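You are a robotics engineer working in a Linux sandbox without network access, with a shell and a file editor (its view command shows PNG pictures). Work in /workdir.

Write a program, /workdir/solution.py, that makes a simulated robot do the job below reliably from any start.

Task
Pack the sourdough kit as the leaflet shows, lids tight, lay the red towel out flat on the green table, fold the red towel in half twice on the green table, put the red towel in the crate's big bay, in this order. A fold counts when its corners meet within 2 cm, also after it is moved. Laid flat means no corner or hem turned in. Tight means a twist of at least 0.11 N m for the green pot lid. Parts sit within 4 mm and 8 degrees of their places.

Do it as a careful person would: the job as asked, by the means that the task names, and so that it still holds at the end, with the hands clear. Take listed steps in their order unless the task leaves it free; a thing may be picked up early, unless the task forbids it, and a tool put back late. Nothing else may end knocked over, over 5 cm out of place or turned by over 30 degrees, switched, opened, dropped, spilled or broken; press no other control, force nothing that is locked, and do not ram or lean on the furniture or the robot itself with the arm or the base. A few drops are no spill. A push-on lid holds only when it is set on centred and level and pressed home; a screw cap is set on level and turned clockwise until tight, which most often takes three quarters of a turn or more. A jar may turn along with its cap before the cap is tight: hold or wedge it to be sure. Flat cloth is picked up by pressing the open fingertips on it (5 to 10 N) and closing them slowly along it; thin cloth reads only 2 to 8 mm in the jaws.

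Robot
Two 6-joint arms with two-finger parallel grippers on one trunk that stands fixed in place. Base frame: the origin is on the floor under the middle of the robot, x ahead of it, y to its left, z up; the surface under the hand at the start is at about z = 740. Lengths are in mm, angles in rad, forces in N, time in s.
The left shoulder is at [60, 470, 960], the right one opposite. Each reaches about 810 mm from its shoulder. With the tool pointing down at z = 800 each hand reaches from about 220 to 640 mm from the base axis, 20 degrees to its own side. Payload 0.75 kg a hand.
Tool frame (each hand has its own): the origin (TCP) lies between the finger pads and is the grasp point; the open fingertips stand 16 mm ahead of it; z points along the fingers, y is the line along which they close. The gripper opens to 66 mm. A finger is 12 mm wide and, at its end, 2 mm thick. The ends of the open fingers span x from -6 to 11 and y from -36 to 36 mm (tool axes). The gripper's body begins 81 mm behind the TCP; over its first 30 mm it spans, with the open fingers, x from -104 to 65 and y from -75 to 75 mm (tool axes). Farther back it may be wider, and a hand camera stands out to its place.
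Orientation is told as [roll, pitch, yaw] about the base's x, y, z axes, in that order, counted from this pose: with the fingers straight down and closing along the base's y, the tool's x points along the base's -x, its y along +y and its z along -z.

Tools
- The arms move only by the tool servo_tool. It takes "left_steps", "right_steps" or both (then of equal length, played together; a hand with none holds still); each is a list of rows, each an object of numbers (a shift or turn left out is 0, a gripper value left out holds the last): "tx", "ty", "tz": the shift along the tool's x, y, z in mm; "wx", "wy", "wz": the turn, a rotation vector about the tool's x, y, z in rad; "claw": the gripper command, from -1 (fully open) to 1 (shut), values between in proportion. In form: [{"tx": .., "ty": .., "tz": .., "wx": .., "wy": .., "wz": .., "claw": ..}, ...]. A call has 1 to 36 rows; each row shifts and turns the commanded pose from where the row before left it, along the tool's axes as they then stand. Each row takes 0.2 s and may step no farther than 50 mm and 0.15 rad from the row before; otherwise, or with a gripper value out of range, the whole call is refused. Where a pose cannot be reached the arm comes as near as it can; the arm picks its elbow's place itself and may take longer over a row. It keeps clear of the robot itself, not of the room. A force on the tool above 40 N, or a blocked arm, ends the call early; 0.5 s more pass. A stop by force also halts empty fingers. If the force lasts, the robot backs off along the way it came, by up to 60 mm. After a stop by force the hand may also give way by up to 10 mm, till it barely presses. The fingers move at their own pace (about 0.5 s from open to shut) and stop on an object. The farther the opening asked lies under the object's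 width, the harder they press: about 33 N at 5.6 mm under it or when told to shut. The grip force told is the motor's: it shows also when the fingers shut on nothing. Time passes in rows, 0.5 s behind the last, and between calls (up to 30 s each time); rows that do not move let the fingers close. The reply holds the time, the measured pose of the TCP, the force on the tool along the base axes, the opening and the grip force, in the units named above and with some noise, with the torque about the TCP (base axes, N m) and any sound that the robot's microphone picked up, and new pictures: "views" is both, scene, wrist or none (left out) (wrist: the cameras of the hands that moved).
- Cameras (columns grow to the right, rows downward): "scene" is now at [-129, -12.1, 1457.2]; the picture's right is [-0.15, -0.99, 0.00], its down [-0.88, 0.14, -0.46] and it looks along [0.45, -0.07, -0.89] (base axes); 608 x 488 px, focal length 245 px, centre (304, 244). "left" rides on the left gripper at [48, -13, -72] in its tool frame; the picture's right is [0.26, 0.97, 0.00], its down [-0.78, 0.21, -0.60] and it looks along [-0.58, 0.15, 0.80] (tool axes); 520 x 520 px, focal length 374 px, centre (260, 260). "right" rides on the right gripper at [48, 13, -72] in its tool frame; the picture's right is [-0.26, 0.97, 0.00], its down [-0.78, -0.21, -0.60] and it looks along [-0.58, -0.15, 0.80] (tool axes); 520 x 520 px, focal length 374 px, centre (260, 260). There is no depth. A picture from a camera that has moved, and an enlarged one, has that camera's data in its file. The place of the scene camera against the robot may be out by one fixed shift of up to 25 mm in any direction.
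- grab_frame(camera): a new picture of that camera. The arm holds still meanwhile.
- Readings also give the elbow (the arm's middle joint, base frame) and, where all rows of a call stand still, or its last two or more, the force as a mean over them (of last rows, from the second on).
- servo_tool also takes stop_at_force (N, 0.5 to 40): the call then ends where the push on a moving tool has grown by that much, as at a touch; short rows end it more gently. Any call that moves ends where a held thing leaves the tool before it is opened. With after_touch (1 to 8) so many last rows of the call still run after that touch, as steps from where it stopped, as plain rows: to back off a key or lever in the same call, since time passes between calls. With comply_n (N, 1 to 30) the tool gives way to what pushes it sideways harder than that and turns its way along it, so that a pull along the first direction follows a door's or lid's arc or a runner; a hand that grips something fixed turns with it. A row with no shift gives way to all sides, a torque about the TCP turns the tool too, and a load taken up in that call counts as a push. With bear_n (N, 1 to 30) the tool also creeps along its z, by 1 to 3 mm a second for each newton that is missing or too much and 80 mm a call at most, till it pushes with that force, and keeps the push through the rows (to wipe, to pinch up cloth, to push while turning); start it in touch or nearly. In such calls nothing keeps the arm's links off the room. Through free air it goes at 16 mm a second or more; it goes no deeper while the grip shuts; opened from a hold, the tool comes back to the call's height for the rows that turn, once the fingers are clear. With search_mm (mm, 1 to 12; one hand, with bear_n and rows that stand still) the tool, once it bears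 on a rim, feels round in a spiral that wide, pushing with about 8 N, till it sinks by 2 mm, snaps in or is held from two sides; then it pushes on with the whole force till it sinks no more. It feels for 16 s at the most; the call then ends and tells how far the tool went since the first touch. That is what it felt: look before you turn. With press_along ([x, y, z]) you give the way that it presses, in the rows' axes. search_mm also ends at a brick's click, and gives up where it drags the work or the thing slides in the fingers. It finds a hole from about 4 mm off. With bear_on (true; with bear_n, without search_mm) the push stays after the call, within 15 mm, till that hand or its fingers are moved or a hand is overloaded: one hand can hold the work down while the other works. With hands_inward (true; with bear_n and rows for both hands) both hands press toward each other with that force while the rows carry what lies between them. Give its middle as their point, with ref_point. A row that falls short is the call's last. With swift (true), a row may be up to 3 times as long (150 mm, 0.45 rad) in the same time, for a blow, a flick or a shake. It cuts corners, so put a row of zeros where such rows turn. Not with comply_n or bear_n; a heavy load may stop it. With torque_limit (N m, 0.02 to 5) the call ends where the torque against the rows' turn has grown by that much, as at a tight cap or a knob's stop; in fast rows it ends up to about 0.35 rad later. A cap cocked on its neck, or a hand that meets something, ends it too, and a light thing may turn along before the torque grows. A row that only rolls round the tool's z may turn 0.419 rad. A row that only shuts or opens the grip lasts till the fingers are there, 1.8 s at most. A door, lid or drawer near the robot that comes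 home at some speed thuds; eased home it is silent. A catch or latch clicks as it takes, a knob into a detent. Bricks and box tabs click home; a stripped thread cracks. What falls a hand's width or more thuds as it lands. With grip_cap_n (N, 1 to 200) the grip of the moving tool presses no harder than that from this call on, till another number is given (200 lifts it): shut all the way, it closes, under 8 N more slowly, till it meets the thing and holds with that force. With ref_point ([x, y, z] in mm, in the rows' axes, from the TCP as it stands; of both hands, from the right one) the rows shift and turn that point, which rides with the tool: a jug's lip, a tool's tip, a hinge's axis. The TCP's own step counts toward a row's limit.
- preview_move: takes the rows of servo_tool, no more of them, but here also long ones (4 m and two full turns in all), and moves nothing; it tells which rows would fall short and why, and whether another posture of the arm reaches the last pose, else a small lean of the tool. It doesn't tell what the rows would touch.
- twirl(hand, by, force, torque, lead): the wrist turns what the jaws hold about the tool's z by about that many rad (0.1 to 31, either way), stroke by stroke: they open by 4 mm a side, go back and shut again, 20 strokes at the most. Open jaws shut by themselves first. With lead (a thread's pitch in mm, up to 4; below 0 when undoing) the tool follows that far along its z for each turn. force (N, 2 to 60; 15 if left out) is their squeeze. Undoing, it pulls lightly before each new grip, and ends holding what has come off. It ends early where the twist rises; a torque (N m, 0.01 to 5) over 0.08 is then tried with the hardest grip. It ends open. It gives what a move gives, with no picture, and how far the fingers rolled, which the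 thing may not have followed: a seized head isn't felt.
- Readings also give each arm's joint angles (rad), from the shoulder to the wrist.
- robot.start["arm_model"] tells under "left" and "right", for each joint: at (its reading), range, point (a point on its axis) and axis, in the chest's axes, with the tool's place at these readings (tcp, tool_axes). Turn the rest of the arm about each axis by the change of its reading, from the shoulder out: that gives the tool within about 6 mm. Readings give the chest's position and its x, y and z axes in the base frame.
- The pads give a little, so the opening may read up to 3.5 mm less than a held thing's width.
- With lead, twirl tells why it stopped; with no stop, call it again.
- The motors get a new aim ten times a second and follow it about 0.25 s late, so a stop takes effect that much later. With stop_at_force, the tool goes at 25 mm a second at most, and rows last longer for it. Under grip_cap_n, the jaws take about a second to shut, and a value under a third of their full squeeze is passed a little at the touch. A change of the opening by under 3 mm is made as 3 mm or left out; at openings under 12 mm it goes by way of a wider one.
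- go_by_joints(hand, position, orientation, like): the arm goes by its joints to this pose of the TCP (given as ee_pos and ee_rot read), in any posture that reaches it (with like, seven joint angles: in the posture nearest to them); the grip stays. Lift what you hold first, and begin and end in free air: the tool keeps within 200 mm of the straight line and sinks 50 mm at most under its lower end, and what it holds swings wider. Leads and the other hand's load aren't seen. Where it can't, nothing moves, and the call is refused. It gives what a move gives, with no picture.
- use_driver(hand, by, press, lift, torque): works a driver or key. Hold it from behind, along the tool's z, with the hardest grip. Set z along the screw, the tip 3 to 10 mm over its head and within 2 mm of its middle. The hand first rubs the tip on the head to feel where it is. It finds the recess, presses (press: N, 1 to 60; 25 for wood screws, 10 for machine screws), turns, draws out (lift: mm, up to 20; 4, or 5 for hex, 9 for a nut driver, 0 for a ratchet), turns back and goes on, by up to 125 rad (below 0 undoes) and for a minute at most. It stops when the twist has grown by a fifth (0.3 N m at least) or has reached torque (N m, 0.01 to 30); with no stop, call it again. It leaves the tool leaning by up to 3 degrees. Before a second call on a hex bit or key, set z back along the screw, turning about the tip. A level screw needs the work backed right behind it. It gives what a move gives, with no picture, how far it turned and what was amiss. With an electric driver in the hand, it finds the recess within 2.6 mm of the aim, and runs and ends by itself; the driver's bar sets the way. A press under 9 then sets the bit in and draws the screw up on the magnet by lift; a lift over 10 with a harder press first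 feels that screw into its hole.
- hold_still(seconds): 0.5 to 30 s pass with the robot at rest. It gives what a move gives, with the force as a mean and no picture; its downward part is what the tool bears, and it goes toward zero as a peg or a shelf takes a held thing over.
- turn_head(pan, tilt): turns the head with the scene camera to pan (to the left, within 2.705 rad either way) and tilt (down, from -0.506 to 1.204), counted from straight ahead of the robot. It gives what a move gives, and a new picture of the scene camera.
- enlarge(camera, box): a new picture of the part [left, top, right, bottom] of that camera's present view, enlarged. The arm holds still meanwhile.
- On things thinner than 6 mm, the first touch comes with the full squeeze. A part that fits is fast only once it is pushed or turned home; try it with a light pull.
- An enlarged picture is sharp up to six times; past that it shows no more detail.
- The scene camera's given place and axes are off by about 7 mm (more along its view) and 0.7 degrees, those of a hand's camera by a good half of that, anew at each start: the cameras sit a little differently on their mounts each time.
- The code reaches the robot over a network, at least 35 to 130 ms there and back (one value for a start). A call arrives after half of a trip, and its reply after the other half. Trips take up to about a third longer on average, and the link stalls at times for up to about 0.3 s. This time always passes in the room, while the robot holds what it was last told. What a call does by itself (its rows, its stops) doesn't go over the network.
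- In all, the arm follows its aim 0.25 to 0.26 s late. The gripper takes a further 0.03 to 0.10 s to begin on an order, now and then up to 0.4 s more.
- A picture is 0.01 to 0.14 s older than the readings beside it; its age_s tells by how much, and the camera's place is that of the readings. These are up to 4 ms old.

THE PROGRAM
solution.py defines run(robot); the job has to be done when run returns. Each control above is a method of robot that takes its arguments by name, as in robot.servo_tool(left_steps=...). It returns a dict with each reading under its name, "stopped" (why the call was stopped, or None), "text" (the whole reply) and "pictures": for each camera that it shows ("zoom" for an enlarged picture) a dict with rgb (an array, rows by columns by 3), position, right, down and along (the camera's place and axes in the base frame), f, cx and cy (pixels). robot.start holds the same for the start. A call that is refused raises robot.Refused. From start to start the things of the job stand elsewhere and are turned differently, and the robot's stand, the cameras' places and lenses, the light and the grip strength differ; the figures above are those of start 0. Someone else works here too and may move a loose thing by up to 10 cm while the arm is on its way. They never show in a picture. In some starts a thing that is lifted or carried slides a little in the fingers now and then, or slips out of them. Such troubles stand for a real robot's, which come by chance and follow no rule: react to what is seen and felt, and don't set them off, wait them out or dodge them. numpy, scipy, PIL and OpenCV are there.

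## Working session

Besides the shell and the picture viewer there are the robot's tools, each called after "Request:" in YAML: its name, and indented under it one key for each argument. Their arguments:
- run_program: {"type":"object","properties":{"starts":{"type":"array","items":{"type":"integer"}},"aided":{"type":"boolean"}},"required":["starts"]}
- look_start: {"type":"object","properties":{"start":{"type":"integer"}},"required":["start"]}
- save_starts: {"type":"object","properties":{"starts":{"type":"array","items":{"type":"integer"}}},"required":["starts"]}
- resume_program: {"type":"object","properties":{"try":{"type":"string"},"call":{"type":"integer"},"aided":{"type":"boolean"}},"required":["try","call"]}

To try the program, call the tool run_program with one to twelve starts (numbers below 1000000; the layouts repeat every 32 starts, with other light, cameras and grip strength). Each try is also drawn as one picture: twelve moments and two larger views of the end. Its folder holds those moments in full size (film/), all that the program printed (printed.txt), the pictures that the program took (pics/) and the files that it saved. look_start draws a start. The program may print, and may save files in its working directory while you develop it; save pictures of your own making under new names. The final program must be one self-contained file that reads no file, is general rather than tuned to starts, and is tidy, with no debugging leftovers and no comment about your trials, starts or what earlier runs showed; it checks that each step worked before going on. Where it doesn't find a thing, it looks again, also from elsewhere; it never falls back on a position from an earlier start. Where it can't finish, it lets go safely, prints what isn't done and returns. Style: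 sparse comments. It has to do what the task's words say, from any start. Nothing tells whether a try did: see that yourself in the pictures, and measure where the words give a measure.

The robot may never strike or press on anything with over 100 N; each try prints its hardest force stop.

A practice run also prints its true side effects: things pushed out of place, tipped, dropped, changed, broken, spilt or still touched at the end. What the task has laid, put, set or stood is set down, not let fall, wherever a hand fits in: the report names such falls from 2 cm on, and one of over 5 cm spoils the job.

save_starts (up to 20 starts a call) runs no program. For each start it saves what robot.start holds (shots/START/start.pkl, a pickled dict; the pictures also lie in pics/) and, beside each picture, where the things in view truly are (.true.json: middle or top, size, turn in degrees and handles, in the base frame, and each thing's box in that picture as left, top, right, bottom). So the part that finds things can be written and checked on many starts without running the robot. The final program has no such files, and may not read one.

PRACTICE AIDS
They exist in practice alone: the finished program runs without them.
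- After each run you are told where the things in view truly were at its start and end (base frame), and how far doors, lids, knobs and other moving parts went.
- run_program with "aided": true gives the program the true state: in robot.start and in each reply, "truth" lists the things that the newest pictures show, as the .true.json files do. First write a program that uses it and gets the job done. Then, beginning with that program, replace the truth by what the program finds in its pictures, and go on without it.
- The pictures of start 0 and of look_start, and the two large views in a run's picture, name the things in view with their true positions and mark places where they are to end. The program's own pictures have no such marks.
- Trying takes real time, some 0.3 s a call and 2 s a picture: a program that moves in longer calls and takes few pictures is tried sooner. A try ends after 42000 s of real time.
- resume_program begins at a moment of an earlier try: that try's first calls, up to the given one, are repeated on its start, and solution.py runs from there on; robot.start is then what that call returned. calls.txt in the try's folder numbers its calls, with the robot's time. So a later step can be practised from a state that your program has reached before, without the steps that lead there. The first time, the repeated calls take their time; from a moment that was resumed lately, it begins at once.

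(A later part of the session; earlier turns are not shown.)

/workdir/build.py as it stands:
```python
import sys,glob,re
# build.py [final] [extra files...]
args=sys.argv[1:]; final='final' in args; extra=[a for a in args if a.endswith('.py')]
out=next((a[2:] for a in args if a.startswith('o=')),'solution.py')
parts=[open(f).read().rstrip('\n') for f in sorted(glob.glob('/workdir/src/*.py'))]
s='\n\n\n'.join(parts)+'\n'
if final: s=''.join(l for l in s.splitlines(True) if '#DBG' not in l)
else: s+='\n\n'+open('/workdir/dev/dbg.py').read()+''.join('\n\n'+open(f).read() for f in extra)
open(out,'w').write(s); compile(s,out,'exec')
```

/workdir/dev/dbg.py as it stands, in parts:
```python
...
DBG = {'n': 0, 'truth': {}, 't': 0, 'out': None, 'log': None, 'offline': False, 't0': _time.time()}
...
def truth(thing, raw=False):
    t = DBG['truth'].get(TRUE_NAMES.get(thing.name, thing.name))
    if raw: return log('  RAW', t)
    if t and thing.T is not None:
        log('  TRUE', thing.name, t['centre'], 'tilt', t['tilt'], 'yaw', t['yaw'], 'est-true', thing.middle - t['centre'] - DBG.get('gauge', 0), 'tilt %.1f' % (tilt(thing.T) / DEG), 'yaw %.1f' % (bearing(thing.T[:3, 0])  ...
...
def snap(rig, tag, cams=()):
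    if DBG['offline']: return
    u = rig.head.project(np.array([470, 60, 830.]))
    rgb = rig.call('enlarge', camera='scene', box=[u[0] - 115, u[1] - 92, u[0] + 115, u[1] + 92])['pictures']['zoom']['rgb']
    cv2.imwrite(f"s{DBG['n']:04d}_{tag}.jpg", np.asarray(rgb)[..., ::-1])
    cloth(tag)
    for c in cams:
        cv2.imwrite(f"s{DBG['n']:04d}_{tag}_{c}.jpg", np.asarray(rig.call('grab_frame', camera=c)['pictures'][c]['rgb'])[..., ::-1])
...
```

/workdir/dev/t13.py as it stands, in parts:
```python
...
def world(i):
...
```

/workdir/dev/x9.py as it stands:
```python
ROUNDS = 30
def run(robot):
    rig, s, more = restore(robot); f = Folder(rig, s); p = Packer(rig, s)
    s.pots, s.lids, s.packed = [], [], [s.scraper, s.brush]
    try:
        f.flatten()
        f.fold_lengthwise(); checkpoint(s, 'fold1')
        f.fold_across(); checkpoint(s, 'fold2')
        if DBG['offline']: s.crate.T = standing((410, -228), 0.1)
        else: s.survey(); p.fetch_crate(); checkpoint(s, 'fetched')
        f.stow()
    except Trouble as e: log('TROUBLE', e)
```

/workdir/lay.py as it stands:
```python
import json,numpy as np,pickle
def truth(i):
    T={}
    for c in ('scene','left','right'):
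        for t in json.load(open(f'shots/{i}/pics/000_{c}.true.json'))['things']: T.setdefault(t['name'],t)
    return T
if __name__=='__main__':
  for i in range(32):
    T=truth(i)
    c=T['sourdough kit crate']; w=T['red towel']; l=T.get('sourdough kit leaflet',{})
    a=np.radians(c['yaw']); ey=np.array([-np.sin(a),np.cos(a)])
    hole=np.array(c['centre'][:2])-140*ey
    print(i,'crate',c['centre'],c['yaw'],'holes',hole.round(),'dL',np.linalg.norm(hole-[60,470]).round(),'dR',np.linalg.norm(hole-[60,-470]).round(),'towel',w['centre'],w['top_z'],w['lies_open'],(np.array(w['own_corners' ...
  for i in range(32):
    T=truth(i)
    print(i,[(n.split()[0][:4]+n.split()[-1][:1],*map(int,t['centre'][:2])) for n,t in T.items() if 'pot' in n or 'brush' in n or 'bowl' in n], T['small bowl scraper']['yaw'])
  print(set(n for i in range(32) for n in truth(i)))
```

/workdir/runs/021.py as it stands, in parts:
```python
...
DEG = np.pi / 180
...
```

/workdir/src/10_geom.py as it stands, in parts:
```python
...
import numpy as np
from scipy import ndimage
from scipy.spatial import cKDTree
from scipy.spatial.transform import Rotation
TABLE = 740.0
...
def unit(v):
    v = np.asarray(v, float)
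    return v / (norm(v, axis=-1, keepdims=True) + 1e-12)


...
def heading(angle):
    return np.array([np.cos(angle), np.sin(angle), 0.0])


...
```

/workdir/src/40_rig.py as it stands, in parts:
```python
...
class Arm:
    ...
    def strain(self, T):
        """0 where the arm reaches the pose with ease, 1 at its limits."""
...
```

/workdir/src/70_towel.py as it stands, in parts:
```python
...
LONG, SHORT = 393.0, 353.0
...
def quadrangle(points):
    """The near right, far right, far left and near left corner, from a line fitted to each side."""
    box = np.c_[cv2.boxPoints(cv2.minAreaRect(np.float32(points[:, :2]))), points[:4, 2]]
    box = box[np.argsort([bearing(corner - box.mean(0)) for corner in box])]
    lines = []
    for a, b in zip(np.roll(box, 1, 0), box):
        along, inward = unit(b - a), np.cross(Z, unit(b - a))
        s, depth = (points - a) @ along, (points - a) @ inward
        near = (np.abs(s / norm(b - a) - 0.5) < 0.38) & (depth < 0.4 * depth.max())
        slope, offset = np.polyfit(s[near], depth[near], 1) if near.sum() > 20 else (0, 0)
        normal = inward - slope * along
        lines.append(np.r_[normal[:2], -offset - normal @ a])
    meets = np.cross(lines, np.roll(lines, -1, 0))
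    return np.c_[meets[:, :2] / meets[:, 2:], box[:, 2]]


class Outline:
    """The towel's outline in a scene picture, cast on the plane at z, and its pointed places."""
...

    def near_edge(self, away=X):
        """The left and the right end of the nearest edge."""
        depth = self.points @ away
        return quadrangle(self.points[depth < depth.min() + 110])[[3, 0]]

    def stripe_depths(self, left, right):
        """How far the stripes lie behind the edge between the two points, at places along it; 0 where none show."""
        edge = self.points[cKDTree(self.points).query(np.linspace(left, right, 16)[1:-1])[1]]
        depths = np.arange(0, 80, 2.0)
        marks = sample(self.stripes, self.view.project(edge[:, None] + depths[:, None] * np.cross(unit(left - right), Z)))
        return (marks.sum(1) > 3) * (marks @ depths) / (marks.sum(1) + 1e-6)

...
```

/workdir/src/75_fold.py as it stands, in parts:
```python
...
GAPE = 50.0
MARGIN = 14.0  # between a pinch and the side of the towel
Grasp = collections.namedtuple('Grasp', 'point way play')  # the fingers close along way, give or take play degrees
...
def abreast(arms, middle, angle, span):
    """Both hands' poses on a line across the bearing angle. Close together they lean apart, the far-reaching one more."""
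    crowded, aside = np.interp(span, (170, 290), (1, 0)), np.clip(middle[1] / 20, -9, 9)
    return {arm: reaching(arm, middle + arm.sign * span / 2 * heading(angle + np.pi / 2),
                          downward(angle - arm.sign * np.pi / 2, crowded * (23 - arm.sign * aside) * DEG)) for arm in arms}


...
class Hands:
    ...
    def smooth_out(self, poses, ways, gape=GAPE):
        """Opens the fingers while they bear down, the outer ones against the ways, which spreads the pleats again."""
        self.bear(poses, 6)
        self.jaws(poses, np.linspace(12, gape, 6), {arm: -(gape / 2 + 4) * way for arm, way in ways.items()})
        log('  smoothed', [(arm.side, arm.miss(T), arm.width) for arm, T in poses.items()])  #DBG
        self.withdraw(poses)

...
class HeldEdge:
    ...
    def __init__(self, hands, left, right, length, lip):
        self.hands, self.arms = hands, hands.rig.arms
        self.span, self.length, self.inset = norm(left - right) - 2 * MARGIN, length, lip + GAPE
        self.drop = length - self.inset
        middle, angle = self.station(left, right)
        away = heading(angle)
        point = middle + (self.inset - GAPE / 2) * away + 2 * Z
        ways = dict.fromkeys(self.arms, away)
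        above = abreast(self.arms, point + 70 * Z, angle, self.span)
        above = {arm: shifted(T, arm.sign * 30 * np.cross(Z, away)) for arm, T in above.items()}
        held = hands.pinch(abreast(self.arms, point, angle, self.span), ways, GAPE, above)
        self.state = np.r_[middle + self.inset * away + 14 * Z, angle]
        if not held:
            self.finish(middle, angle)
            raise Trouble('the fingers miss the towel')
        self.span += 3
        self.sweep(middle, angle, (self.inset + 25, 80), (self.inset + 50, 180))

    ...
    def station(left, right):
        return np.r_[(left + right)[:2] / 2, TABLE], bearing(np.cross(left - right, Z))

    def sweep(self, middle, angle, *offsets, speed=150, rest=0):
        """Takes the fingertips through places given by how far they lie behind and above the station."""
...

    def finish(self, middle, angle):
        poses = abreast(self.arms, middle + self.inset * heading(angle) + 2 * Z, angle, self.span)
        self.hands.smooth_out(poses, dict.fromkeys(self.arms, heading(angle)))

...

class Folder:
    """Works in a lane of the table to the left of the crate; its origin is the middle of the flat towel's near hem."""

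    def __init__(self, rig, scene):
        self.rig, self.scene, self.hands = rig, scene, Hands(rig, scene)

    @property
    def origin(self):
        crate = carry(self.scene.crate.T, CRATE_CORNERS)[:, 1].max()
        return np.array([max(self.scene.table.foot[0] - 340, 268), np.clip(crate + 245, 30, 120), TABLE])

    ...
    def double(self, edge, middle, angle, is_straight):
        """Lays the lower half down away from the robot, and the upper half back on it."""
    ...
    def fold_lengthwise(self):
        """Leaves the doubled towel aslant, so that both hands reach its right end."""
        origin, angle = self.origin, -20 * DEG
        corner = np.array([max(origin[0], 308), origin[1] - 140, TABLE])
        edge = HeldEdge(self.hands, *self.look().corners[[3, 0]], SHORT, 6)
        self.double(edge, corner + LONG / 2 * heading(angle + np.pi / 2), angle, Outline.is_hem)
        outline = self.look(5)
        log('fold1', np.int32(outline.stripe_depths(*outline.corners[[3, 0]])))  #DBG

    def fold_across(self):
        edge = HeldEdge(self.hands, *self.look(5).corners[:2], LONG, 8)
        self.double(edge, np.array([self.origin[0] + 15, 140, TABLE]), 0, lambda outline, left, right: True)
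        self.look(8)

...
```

View /workdir/v/a.png

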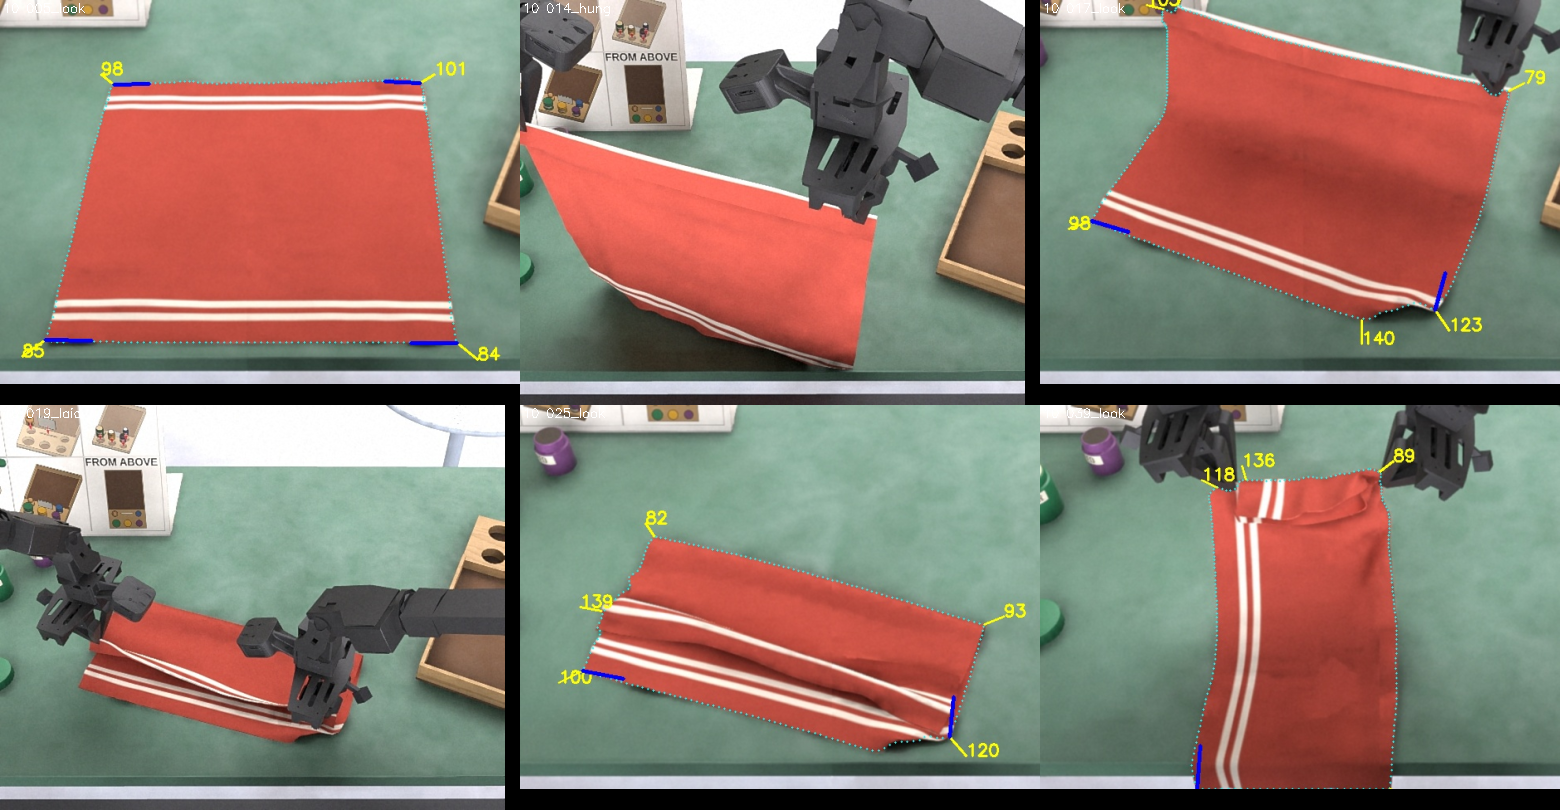

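```bash
cd /workdir && python3 - <<'E'
import re
p='src/75_fold.py'; s=open(p).read()
old=s[s.index("    def finish(self, middle, angle):"):s.index("class Folder:")]
new='''    def finish(self, middle, angle, behind):
        poses = abreast(self.arms, middle + behind * heading(angle) + 2 * Z, angle, self.span)
        self.hands.smooth_out(poses, dict.fromkeys(self.arms, heading(angle)))

    def hang(self, middle, angle, behind):
        """Lets the cloth come to rest just clear of the table."""
        self.sweep(middle, angle, (behind + 20, self.drop + 50), (behind, self.drop + 35), rest=2)
        self.sweep(middle, angle, (behind, self.drop + 12), rest=2)
        snap(self.hands.rig, 'hung')  #DBG

    def lay(self, middle, angle, lead):
        """Lays the cloth down toward the station; its free end lands farther off by lead and is drawn straight."""
        far, drop = self.length + lead, self.drop
        self.hang(middle, angle, far)
        self.sweep(middle, angle, (far - 0.12 * drop, 0.95 * drop), (far - 0.4 * drop, 0.72 * drop), (self.inset + 20, 32),
                   (self.inset, 14), speed=160)
        self.finish(middle, angle, self.inset)

    def lay_half(self, middle, angle):
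        """Lands the free end on the station at a shallow slope and lays the lower half down behind it."""
        drop, half = self.drop, self.drop / 2 - 8
        self.hang(middle, angle, -30)
        self.sweep(middle, angle, (25, drop - 24), (90, drop - 54), (half, drop - half + 6), speed=230)

    def lay_back(self, left, right):
        """Brings the held edge down on the edge between the two points; smoothing then draws both along by SLIDE."""
        middle, angle = self.station(left, right)
        behind = self.inset - GAPE + 12
        upper = (self.drop - behind) / 2
        self.sweep(middle, angle, (behind + 0.55 * upper, 0.7 * upper), (behind + 18, 32), (behind, 16), speed=100)
        snap(self.hands.rig, 'laid')  #DBG
        self.finish(middle, angle, behind)


'''
s=s.replace(old,new)
s=s.replace("self.drop = length - self.inset\n","self.drop = length - self.inset + 12\n")
s=s.replace("            self.finish(middle, angle)\n","            self.finish(middle, angle, self.inset)\n")
s=s.replace("MARGIN = 14.0","SLIDE = 42.0\nMARGIN = 14.0")
s=s.replace("self.double(edge, corner + LONG / 2 * heading(angle + np.pi / 2), angle, Outline.is_hem)","self.double(edge, corner + LONG / 2 * heading(angle + np.pi / 2) + SLIDE * heading(angle), angle, Outline.is_hem)")
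s=s.replace("np.array([self.origin[0] + 15, 140, TABLE]), 0,","np.array([max(self.origin[0] + 10, 312) + SLIDE, 140, TABLE]), 0,")
open(p,'w').write(s)
p='src/70_towel.py'; s=open(p).read()
s=s.replace("np.polyfit(s[near], depth[near], 1) if","stats.siegelslopes(depth[near], s[near]) if")
old=s[s.index("    def near_edge("):s.index("    def stripe_depths(")]
new='''    def near_edge(self, away=X):
        """The left and the right end of the nearest edge, as they would lie with no corner turned in."""
        depth = self.points @ away
        left, right = quadrangle(self.points[depth < depth.min() + 110])[[3, 0]]
        along, points = unit(left - right), self.points - right
        run = points[points @ np.cross(along, Z) < 70] @ along
        return right + np.outer((run.max(), run.min()), along)

'''
s=s.replace(old,new); open(p,'w').write(s)
p='src/10_geom.py'; s=open(p).read(); s=s.replace("from scipy import ndimage\n","from scipy import ndimage, stats\n"); open(p,'w').write(s)
E
cat dev/lib.py dev/t13.py dev/t24.py; python3 build.py; time python3 dev/mock.py runs/021_start10/ck_0172_flat.pkl 0 dev/x9.py | cut -c1-220
```

```text
import os,sys,glob,json,pickle,time
sys.path.insert(0,'/workdir')
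from mont import mont
for f in sorted(glob.glob('/workdir/src/*.py'))+['/workdir/dev/dbg.py']: exec(compile(open(f).read(),f,'exec'))
np.set_printoptions(precision=2,suppress=True,linewidth=200)
def pic(f):
    j=json.load(open(f[:-4]+'.json')); j['rgb']=cv2.imread(f)[:,:,::-1].copy(); return j
def vw(f):
    j=pic(f); return View(j['rgb'],camera_pose(j),j['f'],(j['cx'],j['cy']))
def tw(g): return g*[1,1,1,1/DEG,1/DEG,1/DEG]
def reading(r,h): return pose(r[h+'_ee_pos'],Rotation.from_euler('xyz',r[h+'_ee_rot']).as_matrix()@np.diag([-1.,1,-1]))
def truthT(t):
    if 'top' in t: return standing(t['top'])
    return standing(t['centre'],t['yaw']*DEG,t['foot_top_z'][0])
DBG['offline']=True
def stream(f):
    f=open(f if f.endswith('.pkl') else f'/workdir/runs/{f}/log.pkl','rb')
    while True:
        try: yield pickle.load(f)
        except Exception: return
exec(open('/workdir/dev/lib.py').read())
import lay
class Fake:
    def __init__(s,i): s.start=pickle.load(open(f'/workdir/shots/{i}/start.pkl','rb'))
def world(i):
    rig=Rig(Fake(i)); s=Scene(rig); T=lay.truth(i)
    s.table.T=standing(T.get('green table',{'top':[600,-70]})['top'])
    for t in [s.crate,s.rest]+s.parts:
        n=TRUE_NAMES.get(t.name,t.name)
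        if n in T: t.T=truthT(T[n])
    if s.rest.T is None: s.rest.T=shifted(s.scraper.T,-6*Z)
    v=vw(f'/workdir/shots/{i}/pics/000_scene.png'); s.find_clutter(v)
    patch=np.maximum(footprint(np.array(T['red towel']['corners'])),s.towel>0)>0
    s.towel=np.float32(patch*np.minimum(15+1.5*CELL*ndimage.distance_transform_edt(patch),60)); s.leaflet=0*s.towel
    return rig,s,Packer(rig,s)
if __name__=='__main__':
  log=lambda *a:None
  for i in map(int,sys.argv[1:]):
    rig,s,p=world(i); t0=time.time(); out=[i]
    for k in range(4):
        if p.crate_is_handy(): break
        try: path=p.plan_drag(p.shortfall,12)
        except Trouble as e: out.append(str(e)); break
        b=p.shortfall(s.crate.T); s.crate.T=path[-1]@inverse(path[0])@s.crate.T; g=gap(path[0],path[-1]); out.append('drag %.0f>%.0f (%.0fmm %.0fdeg)'%(b,p.shortfall(s.crate.T),norm(g[:3]),g[5]/DEG))
    r=Relief(s,s.scraper)
    out.append([round(r.best_pose(rig.left,s.scraper.T,holding_blade(l),26,2)[0],0) for l in (43,-38)])
    out.append([round(r.best_pose(rig.right,p.seat(s.scraper),holding_blade(l),26,2)[0],0) for l in (43,-38)])
    s.packed.append(s.scraper); s.follow_crate()
    for part in s.parts[1:]*('hops' in os.environ):
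        h=''
        try:
          for k in range(4):
            arm,hold,spot=p.next_hop(part); h+=arm.side[0]+'%.0f'%(180-tilt(hold)/DEG)
            if spot is None: break
            part.T=spot
        except Trouble as e: h+='FAIL'
        out.append(h); s.packed.append(part); s.follow_crate()
    print(*[str(o).replace('np.float64','') for o in out],'%.0fs'%(time.time()-t0),flush=True)
exec(open('/workdir/dev/lib.py').read())
import re
def load(f):
    png,C,fl,c,t,g=pickle.load(open(f,'rb')); return View(cv2.imdecode(png,1),C,fl,c),t,g
if __name__=='__main__':
  for d in sorted(glob.glob('runs/021_start*')):
    sp=None; print(d[9:],end=': ')
    for l in open(d+'/out.txt'):
        if ' span ' in l: sp=float(l.split()[-1])
        if 'CHECKPOINT flat' in l: break
        if 'SLANT' in l: print('LAY',end=' ')
        if 'look area' in l and sp:
            n=int(l.split()[0]); v,t,g=load(f'{d}/v{n:04d}.pkl'); o=Outline(v); a,b=o.near_corners()
            print(f'{n}[s{sp:.0f} A{o.area:.2f} x{o.points[:,0].min():.0f} h{a.point[1]-b.point[1]:.0f}]',end=' '); sp=None
    print()
RESUME mock 0
  look 1.00 2 [392.42 352.   392.52 353.75] [[272, -156], [624, -156], [626, 236], [272, 236]]
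  look 1.00 2 [392.42 352.   392.52 353.75] [[272, -156], [624, -156], [626, 236], [272, 236]]
pinch left [328.75 222.22 742.  ] lean 0 [-8.    7.59 -0.  ] 2.5 50.0
pinch right [ 328.56 -142.2   742.  ] lean 0 [-6.34 -9.39  0.01] 2.5 50.0
  moved True [('left', array([0.34, 4.13, 1.01]), 2.5, 0, [0, 0, 0]), ('right', array([ 1.19, -4.39,  0.92]), 2.5, 0, [0, 0, 0])]
  moved True [('left', array([-4.57,  4.48, -2.41]), 2.5, 0, [0, 0, 0]), ('right', array([-2.2 , -2.21, -9.7 ]), 2.5, 4, [0, 0, 0])]
  moved True [('left', array([-4.47,  2.77, -5.74]), 2.5, 0, [0, 0, 0]), ('right', array([-1.8 , -2.62, -9.85]), 2.5, 0, [0, 0, 0])]
  moved True [('left', array([ -3.37,   6.87, -15.11]), 2.5, 11, [0, 0, 0]), ('right', array([ -1.38,  -7.69, -15.39]), 2.5, 0, [0, 0, 0])]
  look 0.83 50 [364.66 246.16 461.68 294.17] [[324, -114], [566, -158], [719, 276], [428, 235]]
half [[439.0903139055371, 273.222670379416], [327.3118238547835, -105.06745224332018]] [1.03 1.33] [34 34 34 34 34 34 34 34 34 34 34 34 34 34] off [-31.47 -10.81   3.  ]
  moved True [('left', array([-3.78,  2.46, -1.49]), 2.5, 0, [0, 0, 0]), ('right', array([ -5.9 ,  -7.38, -13.49]), 2.5, 0, [0, 0, 0])]
  smoothed [('left', array([-35.71,  13.11,  -0.01]), 50.0), ('right', array([-33.69,  -0.33,   0.01]), 50.0)]
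  look 0.31 28 [366.65  98.71 375.48 140.53] [[315, -90], [412, -111], [544, 239], [406, 265]]
fold1 [34 34 34 34 34 34 34 34 34 34 34 34 34 34]
  look 0.31 28 [366.65  98.71 375.48 140.53] [[315, -90], [412, -111], [544, 239], [406, 265]]
pinch left [342.44 -36.64 742.  ] lean 26 [-8.5   8.94 -0.08] 2.5 50.0
pinch right [411.39 -52.33 742.  ] lean 20 [-6.81 -7.59 -0.  ] 2.5 50.0
  moved True [('left', array([-1.48,  2.33,  1.11]), 2.5, 22, [0, 0, 0]), ('right', array([-4.06, -3.94, -3.67]), 2.5, 23, [0, 0, 0])]
  moved True [('left', array([-6.26,  3.56, -6.32]), 2.5, 16, [0, 0, 0]), ('right', array([-4.77, -6.93, -4.94]), 2.5, 46, [0, 0, 0])]
  moved True [('left', array([ -3.37,   3.96, -10.33]), 2.5, 16, [0, 0, 0]), ('right', array([ -2.2 ,  -2.89, -14.61]), 2.5, 43, [0, 0, 0])]
  moved True [('left', array([ -1.4 ,   3.48, -11.54]), 2.5, 16, [0, 0, 0]), ('right', array([ -0.08,  -8.08, -22.55]), 2.5, 56, [0, 0, 0])]
  look 0.35 204 [383.22  67.01 278.19 651.93] [[490, 74], [556, 86], [752, 284], [114, 148]]
half [[329.2560005024328, 215.65323013656516], [319.98794816653964, 90.51905142849984]] [9.69 3.31] [34 34 34 34 34 34 34 34 34 34 34 34 34 34] off [-29.38  13.09   3.  ]
  moved True [('left', array([ -8.65,   4.7 , -12.74]), 2.5, 15, [0, 0, 0]), ('right', array([-3.49, -3.34, -2.93]), 2.5, 30, [0, 0, 0])]
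  smoothed [('left', array([-34.64,   8.87,   0.  ]), 50.0), ('right', array([-34.97,  -8.84,   0.  ]), 50.0)]
  look 0.17 24 [119.79 124.39 216.8  167.74] [[310, 62], [434, 47], [449, 263], [302, 182]]
  look 0.17 24 [120.51 124.1  216.21 167.  ] [[311, 62], [434, 47], [448, 263], [302, 182]]
pinch left [363.43 172.91 742.  ] lean 17 [-9.1   7.81  0.  ] 2.5 50.0
pinch right [369.92  80.63 742.  ] lean 29 [ -7.   -10.22  -0.  ] 2.5 50.0
  moved True [('left', array([0.72, 4.52, 0.93]), 2.5, 16, [0, 0, 0]), ('right', array([ 5.34, -1.19, 17.83]), 2.5, 34, [0, 0, 0])]
  moved True [('left', array([ -4.31,   2.24, -13.  ]), 2.5, 48, [0, 0, 0]), ('right', array([ 0.62, -0.1 , 10.06]), 2.5, 15, [0, 0, 0])]
  moved True [('left', array([ -4.74,   4.61, -18.41]), 2.5, 48, [0, 0, 0]), ('right', array([-0.67, -0.11, -2.42]), 2.5, 15, [0, 0, 0])]
  moved True [('left', array([-4.41,  2.1 ,  0.88]), 2.5, 31, [0, 0, 0]), ('right', array([-2.57, -2.54,  0.45]), 2.5, 14, [0, 0, 0])]
  smoothed [('left', array([-35.22,   7.73,  -5.  ]), 50.0), ('right', array([-32.5 ,  -6.48,  -1.36]), 50.0)]
  look 0.18 27 [172.7   90.69 195.35 177.69] [[413, -246], [500, -220], [527, -26], [358, -82]]
time 106.40000000000067
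real	0m5.828s
user	0m5.813s
sys	0m0.143s
```

```bash
cd /workdir && cat > dev/t32.py <<'E'
exec(open('/workdir/dev/t13.py').read().split("if __name__")[0])
rig,s,p=world(10)
for ang in (0,-15,-30):
  for y in (40,70,100,140):
    o=[]
    for x,z in ((325,380),(375,10),(515,185)):
        m=np.array([354,y,TABLE+z])+(x-354)*heading(ang*DEG)
        P=abreast(rig.arms,m,ang*DEG,151)
        o.append([(int(np.degrees(np.arcsin(T[:3,2]@heading(ang*DEG)))),int(np.degrees(np.arcsin(T[:3,2]@heading(ang*DEG+np.pi/2)))),round(float(a.strain(T)),1)) for a,T in P.items()])
    print(ang,y,*o)
for i in range(32):
    T=lay.truth(i); print(i,T.get('green table',{}).get('top'),[(k,v.get('centre'),v.get('size'),v.get('yaw')) for k,v in T.items() if 'leaf' in k or 'rest' in k])
E
python3 dev/t32.py
```

```text
0 40 [(0, -20, 0.0), (0, 25, 0.0)] [(0, -20, 0.0), (0, 25, 0.0)] [(0, -20, 0.0), (2, 27, 0.5)]
0 70 [(0, -19, 0.0), (0, 26, 0.4)] [(0, -19, 0.0), (0, 26, 0.0)] [(0, -19, 0.0), (4, 32, 0.5)]
0 100 [(0, -18, 0.0), (0, 29, 0.6)] [(0, -18, 0.0), (0, 27, 0.0)] [(0, -18, 0.0), (6, 36, 0.5)]
0 140 [(0, -16, 0.0), (2, 37, 0.6)] [(0, -16, 0.0), (0, 29, 0.0)] [(0, -16, 0.0), (9, 43, 0.6)]
-15 40 [(0, -20, 0.0), (0, 25, 0.0)] [(0, -21, 0.0), (0, 24, 0.4)] [(6, -26, 0.5), (0, 22, 0.0)]
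-15 70 [(0, -19, 0.0), (0, 26, 0.1)] [(0, -19, 0.0), (0, 26, 0.4)] [(3, -23, 0.5), (0, 24, 0.0)]
-15 100 [(0, -17, 0.0), (0, 28, 0.5)] [(0, -18, 0.0), (0, 27, 0.3)] [(0, -20, 0.5), (0, 25, 0.2)]
-15 140 [(0, -15, 0.0), (0, 36, 0.5)] [(0, -16, 0.0), (0, 29, 0.2)] [(0, -18, 0.1), (0, 29, 0.5)]
-30 40 [(0, -20, 0.4), (0, 25, 0.0)] [(0, -21, 0.0), (0, 24, 0.7)] [(17, -29, 0.6), (0, 20, 0.0)]
-30 70 [(0, -18, 0.0), (0, 27, 0.2)] [(0, -20, 0.0), (0, 25, 0.6)] [(14, -26, 0.5), (0, 22, 0.0)]
-30 100 [(0, -17, 0.0), (0, 28, 0.6)] [(0, -18, 0.0), (0, 27, 0.6)] [(10, -23, 0.5), (0, 23, 0.0)]
-30 140 [(0, -15, 0.0), (0, 36, 0.6)] [(0, -16, 0.0), (0, 29, 0.4)] [(5, -20, 0.5), (0, 25, 0.0)]
0 [600.0, -70.0, 740.0] [('scraper rest', [411.0, 307.0, 749.0], [80.0, 40.0, 18.0], -72.0)]
1 [550.0, 80.0, 740.0] [('scraper rest', [391.0, 368.0, 749.0], [80.0, 40.0, 18.0], -114.0), ('sourdough kit leaflet', [765.0, 449.0, 873.0], [420.0, 193.0, 265.0], -89.0)]
2 [600.0, -20.0, 740.0] [('scraper rest', [533.0, 440.0, 749.0], [80.0, 40.0, 18.0], -112.0)]
3 [600.0, -120.0, 740.0] [('scraper rest', [324.0, 230.0, 749.0], [80.0, 40.0, 18.0], -57.0)]
4 [550.0, 30.0, 740.0] [('scraper rest', [417.0, 414.0, 749.0], [80.0, 40.0, 18.0], -104.0)]
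5 [550.0, -170.0, 740.0] [('scraper rest', [353.0, 211.0, 749.0], [80.0, 40.0, 18.0], -56.0), ('sourdough kit leaflet', [736.0, 170.0, 873.0], [420.0, 193.0, 265.0], -82.0)]
6 [600.0, -120.0, 740.0] []
7 [550.0, -70.0, 740.0] [('scraper rest', [456.0, 287.0, 749.0], [80.0, 40.0, 18.0], -89.0)]
8 [550.0, -70.0, 740.0] [('scraper rest', [402.0, 276.0, 749.0], [80.0, 40.0, 18.0], -67.0)]
9 [600.0, -120.0, 740.0] [('scraper rest', [410.0, 321.0, 749.0], [80.0, 40.0, 18.0], -72.0)]
10 [600.0, 80.0, 740.0] [('scraper rest', [305.0, 435.0, 749.0], [80.0, 40.0, 18.0], -86.0)]
11 [650.0, 30.0, 740.0] [('scraper rest', [498.0, 305.0, 749.0], [80.0, 40.0, 18.0], -110.0), ('sourdough kit leaflet', [789.0, 355.0, 873.0], [420.0, 193.0, 265.0], -103.0)]
12 [600.0, -120.0, 740.0] [('scraper rest', [551.0, 275.0, 749.0], [80.0, 40.0, 18.0], -101.0)]
13 [550.0, -170.0, 740.0] [('scraper rest', [282.0, 192.0, 749.0], [80.0, 40.0, 18.0], -91.0)]
14 [600.0, 30.0, 740.0] [('scraper rest', [498.0, 427.0, 749.0], [80.0, 40.0, 18.0], -117.0)]
15 [600.0, -220.0, 740.0] []
16 [650.0, 30.0, 740.0] [('scraper rest', [368.0, 425.0, 749.0], [80.0, 40.0, 18.0], -100.0)]
17 [600.0, -20.0, 740.0] [('scraper rest', [474.0, 306.0, 749.0], [80.0, 40.0, 18.0], -65.0)]
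18 [600.0, -20.0, 740.0] [('scraper rest', [485.0, 344.0, 749.0], [80.0, 40.0, 18.0], -111.0)]
19 [600.0, 80.0, 740.0] [('scraper rest', [409.0, 494.0, 749.0], [80.0, 40.0, 18.0], -111.0)]
20 [600.0, -70.0, 740.0] [('scraper rest', [429.0, 330.0, 749.0], [80.0, 40.0, 18.0], -83.0)]
21 [600.0, -120.0, 740.0] [('scraper rest', [315.0, 175.0, 749.0], [80.0, 40.0, 18.0], -107.0)]
22 [550.0, -170.0, 740.0] [('scraper rest', [353.0, 123.0, 749.0], [80.0, 40.0, 18.0], -84.0)]
23 [600.0, -20.0, 740.0] [('scraper rest', [478.0, 302.0, 749.0], [80.0, 40.0, 18.0], -93.0)]
24 [600.0, 80.0, 740.0] [('scraper rest', [409.0, 360.0, 749.0], [80.0, 40.0, 18.0], -108.0)]
25 [600.0, 30.0, 740.0] [('scraper rest', [444.0, 366.0, 749.0], [80.0, 40.0, 18.0], -104.0)]
26 [550.0, 30.0, 740.0] [('scraper rest', [405.0, 389.0, 749.0], [80.0, 40.0, 18.0], -120.0), ('sourdough kit leaflet', [786.0, 374.0, 873.0], [420.0, 193.0, 265.0], -91.0)]
27 None [('scraper rest', [453.0, 281.0, 749.0], [80.0, 40.0, 18.0], -114.0)]
28 [600.0, -20.0, 740.0] [('scraper rest', [411.0, 329.0, 749.0], [80.0, 40.0, 18.0], -84.0)]
29 [550.0, 30.0, 740.0] [('scraper rest', [349.0, 444.0, 749.0], [80.0, 40.0, 18.0], -103.0)]
30 [600.0, -20.0, 740.0] [('scraper rest', [368.0, 295.0, 749.0], [80.0, 40.0, 18.0], -87.0)]
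31 [550.0, -170.0, 740.0] [('scraper rest', [365.0, 225.0, 749.0], [80.0, 40.0, 18.0], -53.0)]
```

```bash
cd /workdir && sed -i 's/+ SLIDE, 140, TABLE\]), 0,/+ SLIDE, 148, TABLE]), -15 * DEG,/' src/75_fold.py && python3 build.py dev/state.py dev/x9.py && python3 dev/mock.py runs/021_start10/ck_0172_flat.pkl 0 dev/x9.py | tail -3 | cut -c1-200
```

```text
  smoothed [('left', array([-35.11,   7.74,  -5.  ]), 50.0), ('right', array([-32.8 ,  -6.75,  -1.56]), 50.0)]
  look 0.21 23 [161.48 123.11 271.36 166.67] [[365, -212], [487, -229], [513, 40], [373, -51]]
time 107.40000000000069
```

Request:
resume_program:
  try: "021_start10"
  call: 172
  aided: true

```text
start 10: the program ran to its end; ended at 529 s after 157 calls; force stops 0; side effects: sk flour lid is still touched; sk seed lid is still touched; sk salt is still touched; sk salt lid is still touched; sk brush is still touched; sk rest is still touched; picture: runs/026_start10/film.png
truly, at the start (base frame, mm): sourdough kit crate middle [568.0, -272.0, 758.0], turned 57.0 degrees; starter pot middle [577.0, 436.0, 771.0], turned -83.0 degrees; flour pot middle [328.0, 559.0, 768.0], turned 99.0 degrees; seed pot middle [663.0, 446.0, 765.0], turned -128.0 degrees; salt pot middle [674.0, 184.0, 762.0], turned -143.0 degrees; round flour brush middle [582.0, 232.0, 768.0], turned -7.0 degrees; small bowl scraper middle [305.0, 435.0, 776.0], turned -86.0 degrees; green pot lid middle [409.0, 451.0, 747.0], turned -75.0 degrees; yellow pot lid middle [494.0, 332.0, 747.0], turned 78.0 degrees; purple pot lid middle [353.0, 287.0, 747.0], turned -14.0 degrees; blue pot lid middle [599.0, 100.0, 747.0], turned 80.0 degrees; red towel middle [406.0, 58.0, 758.0], its own corners [[461.0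, 75.0, 741.0], [524.0, 0.0, 759.0], [342.0, 39.0, 741.0], [322.0, 189.0, 741.0]], 29% lying open; green table top [600.0, 80.0, 740.0], turned -90.0 degrees; crate's big bay top [516.0, -238.0, 745.0], turned 57.0 degrees; scraper rest middle [305.0, 435.0, 749.0], turned -86.0 degrees
truly, at the end (base frame, mm): sourdough kit crate middle [446.0, -217.0, 758.0], turned 22.0 degrees; starter pot middle [583.0, 504.0, 771.0], turned -83.0 degrees; flour pot middle [328.0, 559.0, 768.0], turned 99.0 degrees; seed pot middle [663.0, 446.0, 765.0], turned -128.0 degrees; salt pot middle [27.0, 117.0, 855.0], turned 152.0 degrees; round flour brush middle [-39.0, 160.0, 861.0], turned -84.0 degrees; small bowl scraper middle [-41.0, 95.0, 863.0], turned -104.0 degrees; green pot lid middle [409.0, 451.0, 747.0], turned -75.0 degrees; yellow pot lid middle [25.0, 163.0, 840.0], turned -3.0 degrees; purple pot lid middle [25.0, 227.0, 840.0], turned -81.0 degrees; blue pot lid middle [91.0, 103.0, 840.0], turned 40.0 degrees; red towel middle [444.0, -122.0, 761.0], its own corners [[320.0, -67.0, 746.0], [428.0, -154.0, 749.0], [409.0, -211.0, 746.0], [326.0, -94.0, 746.0]], 25% lying open; green table top [600.0, 80.0, 740.0], turned -90.0 degrees; crate's big bay top [422.0, -160.0, 745.0], turned 22.0 degrees
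```

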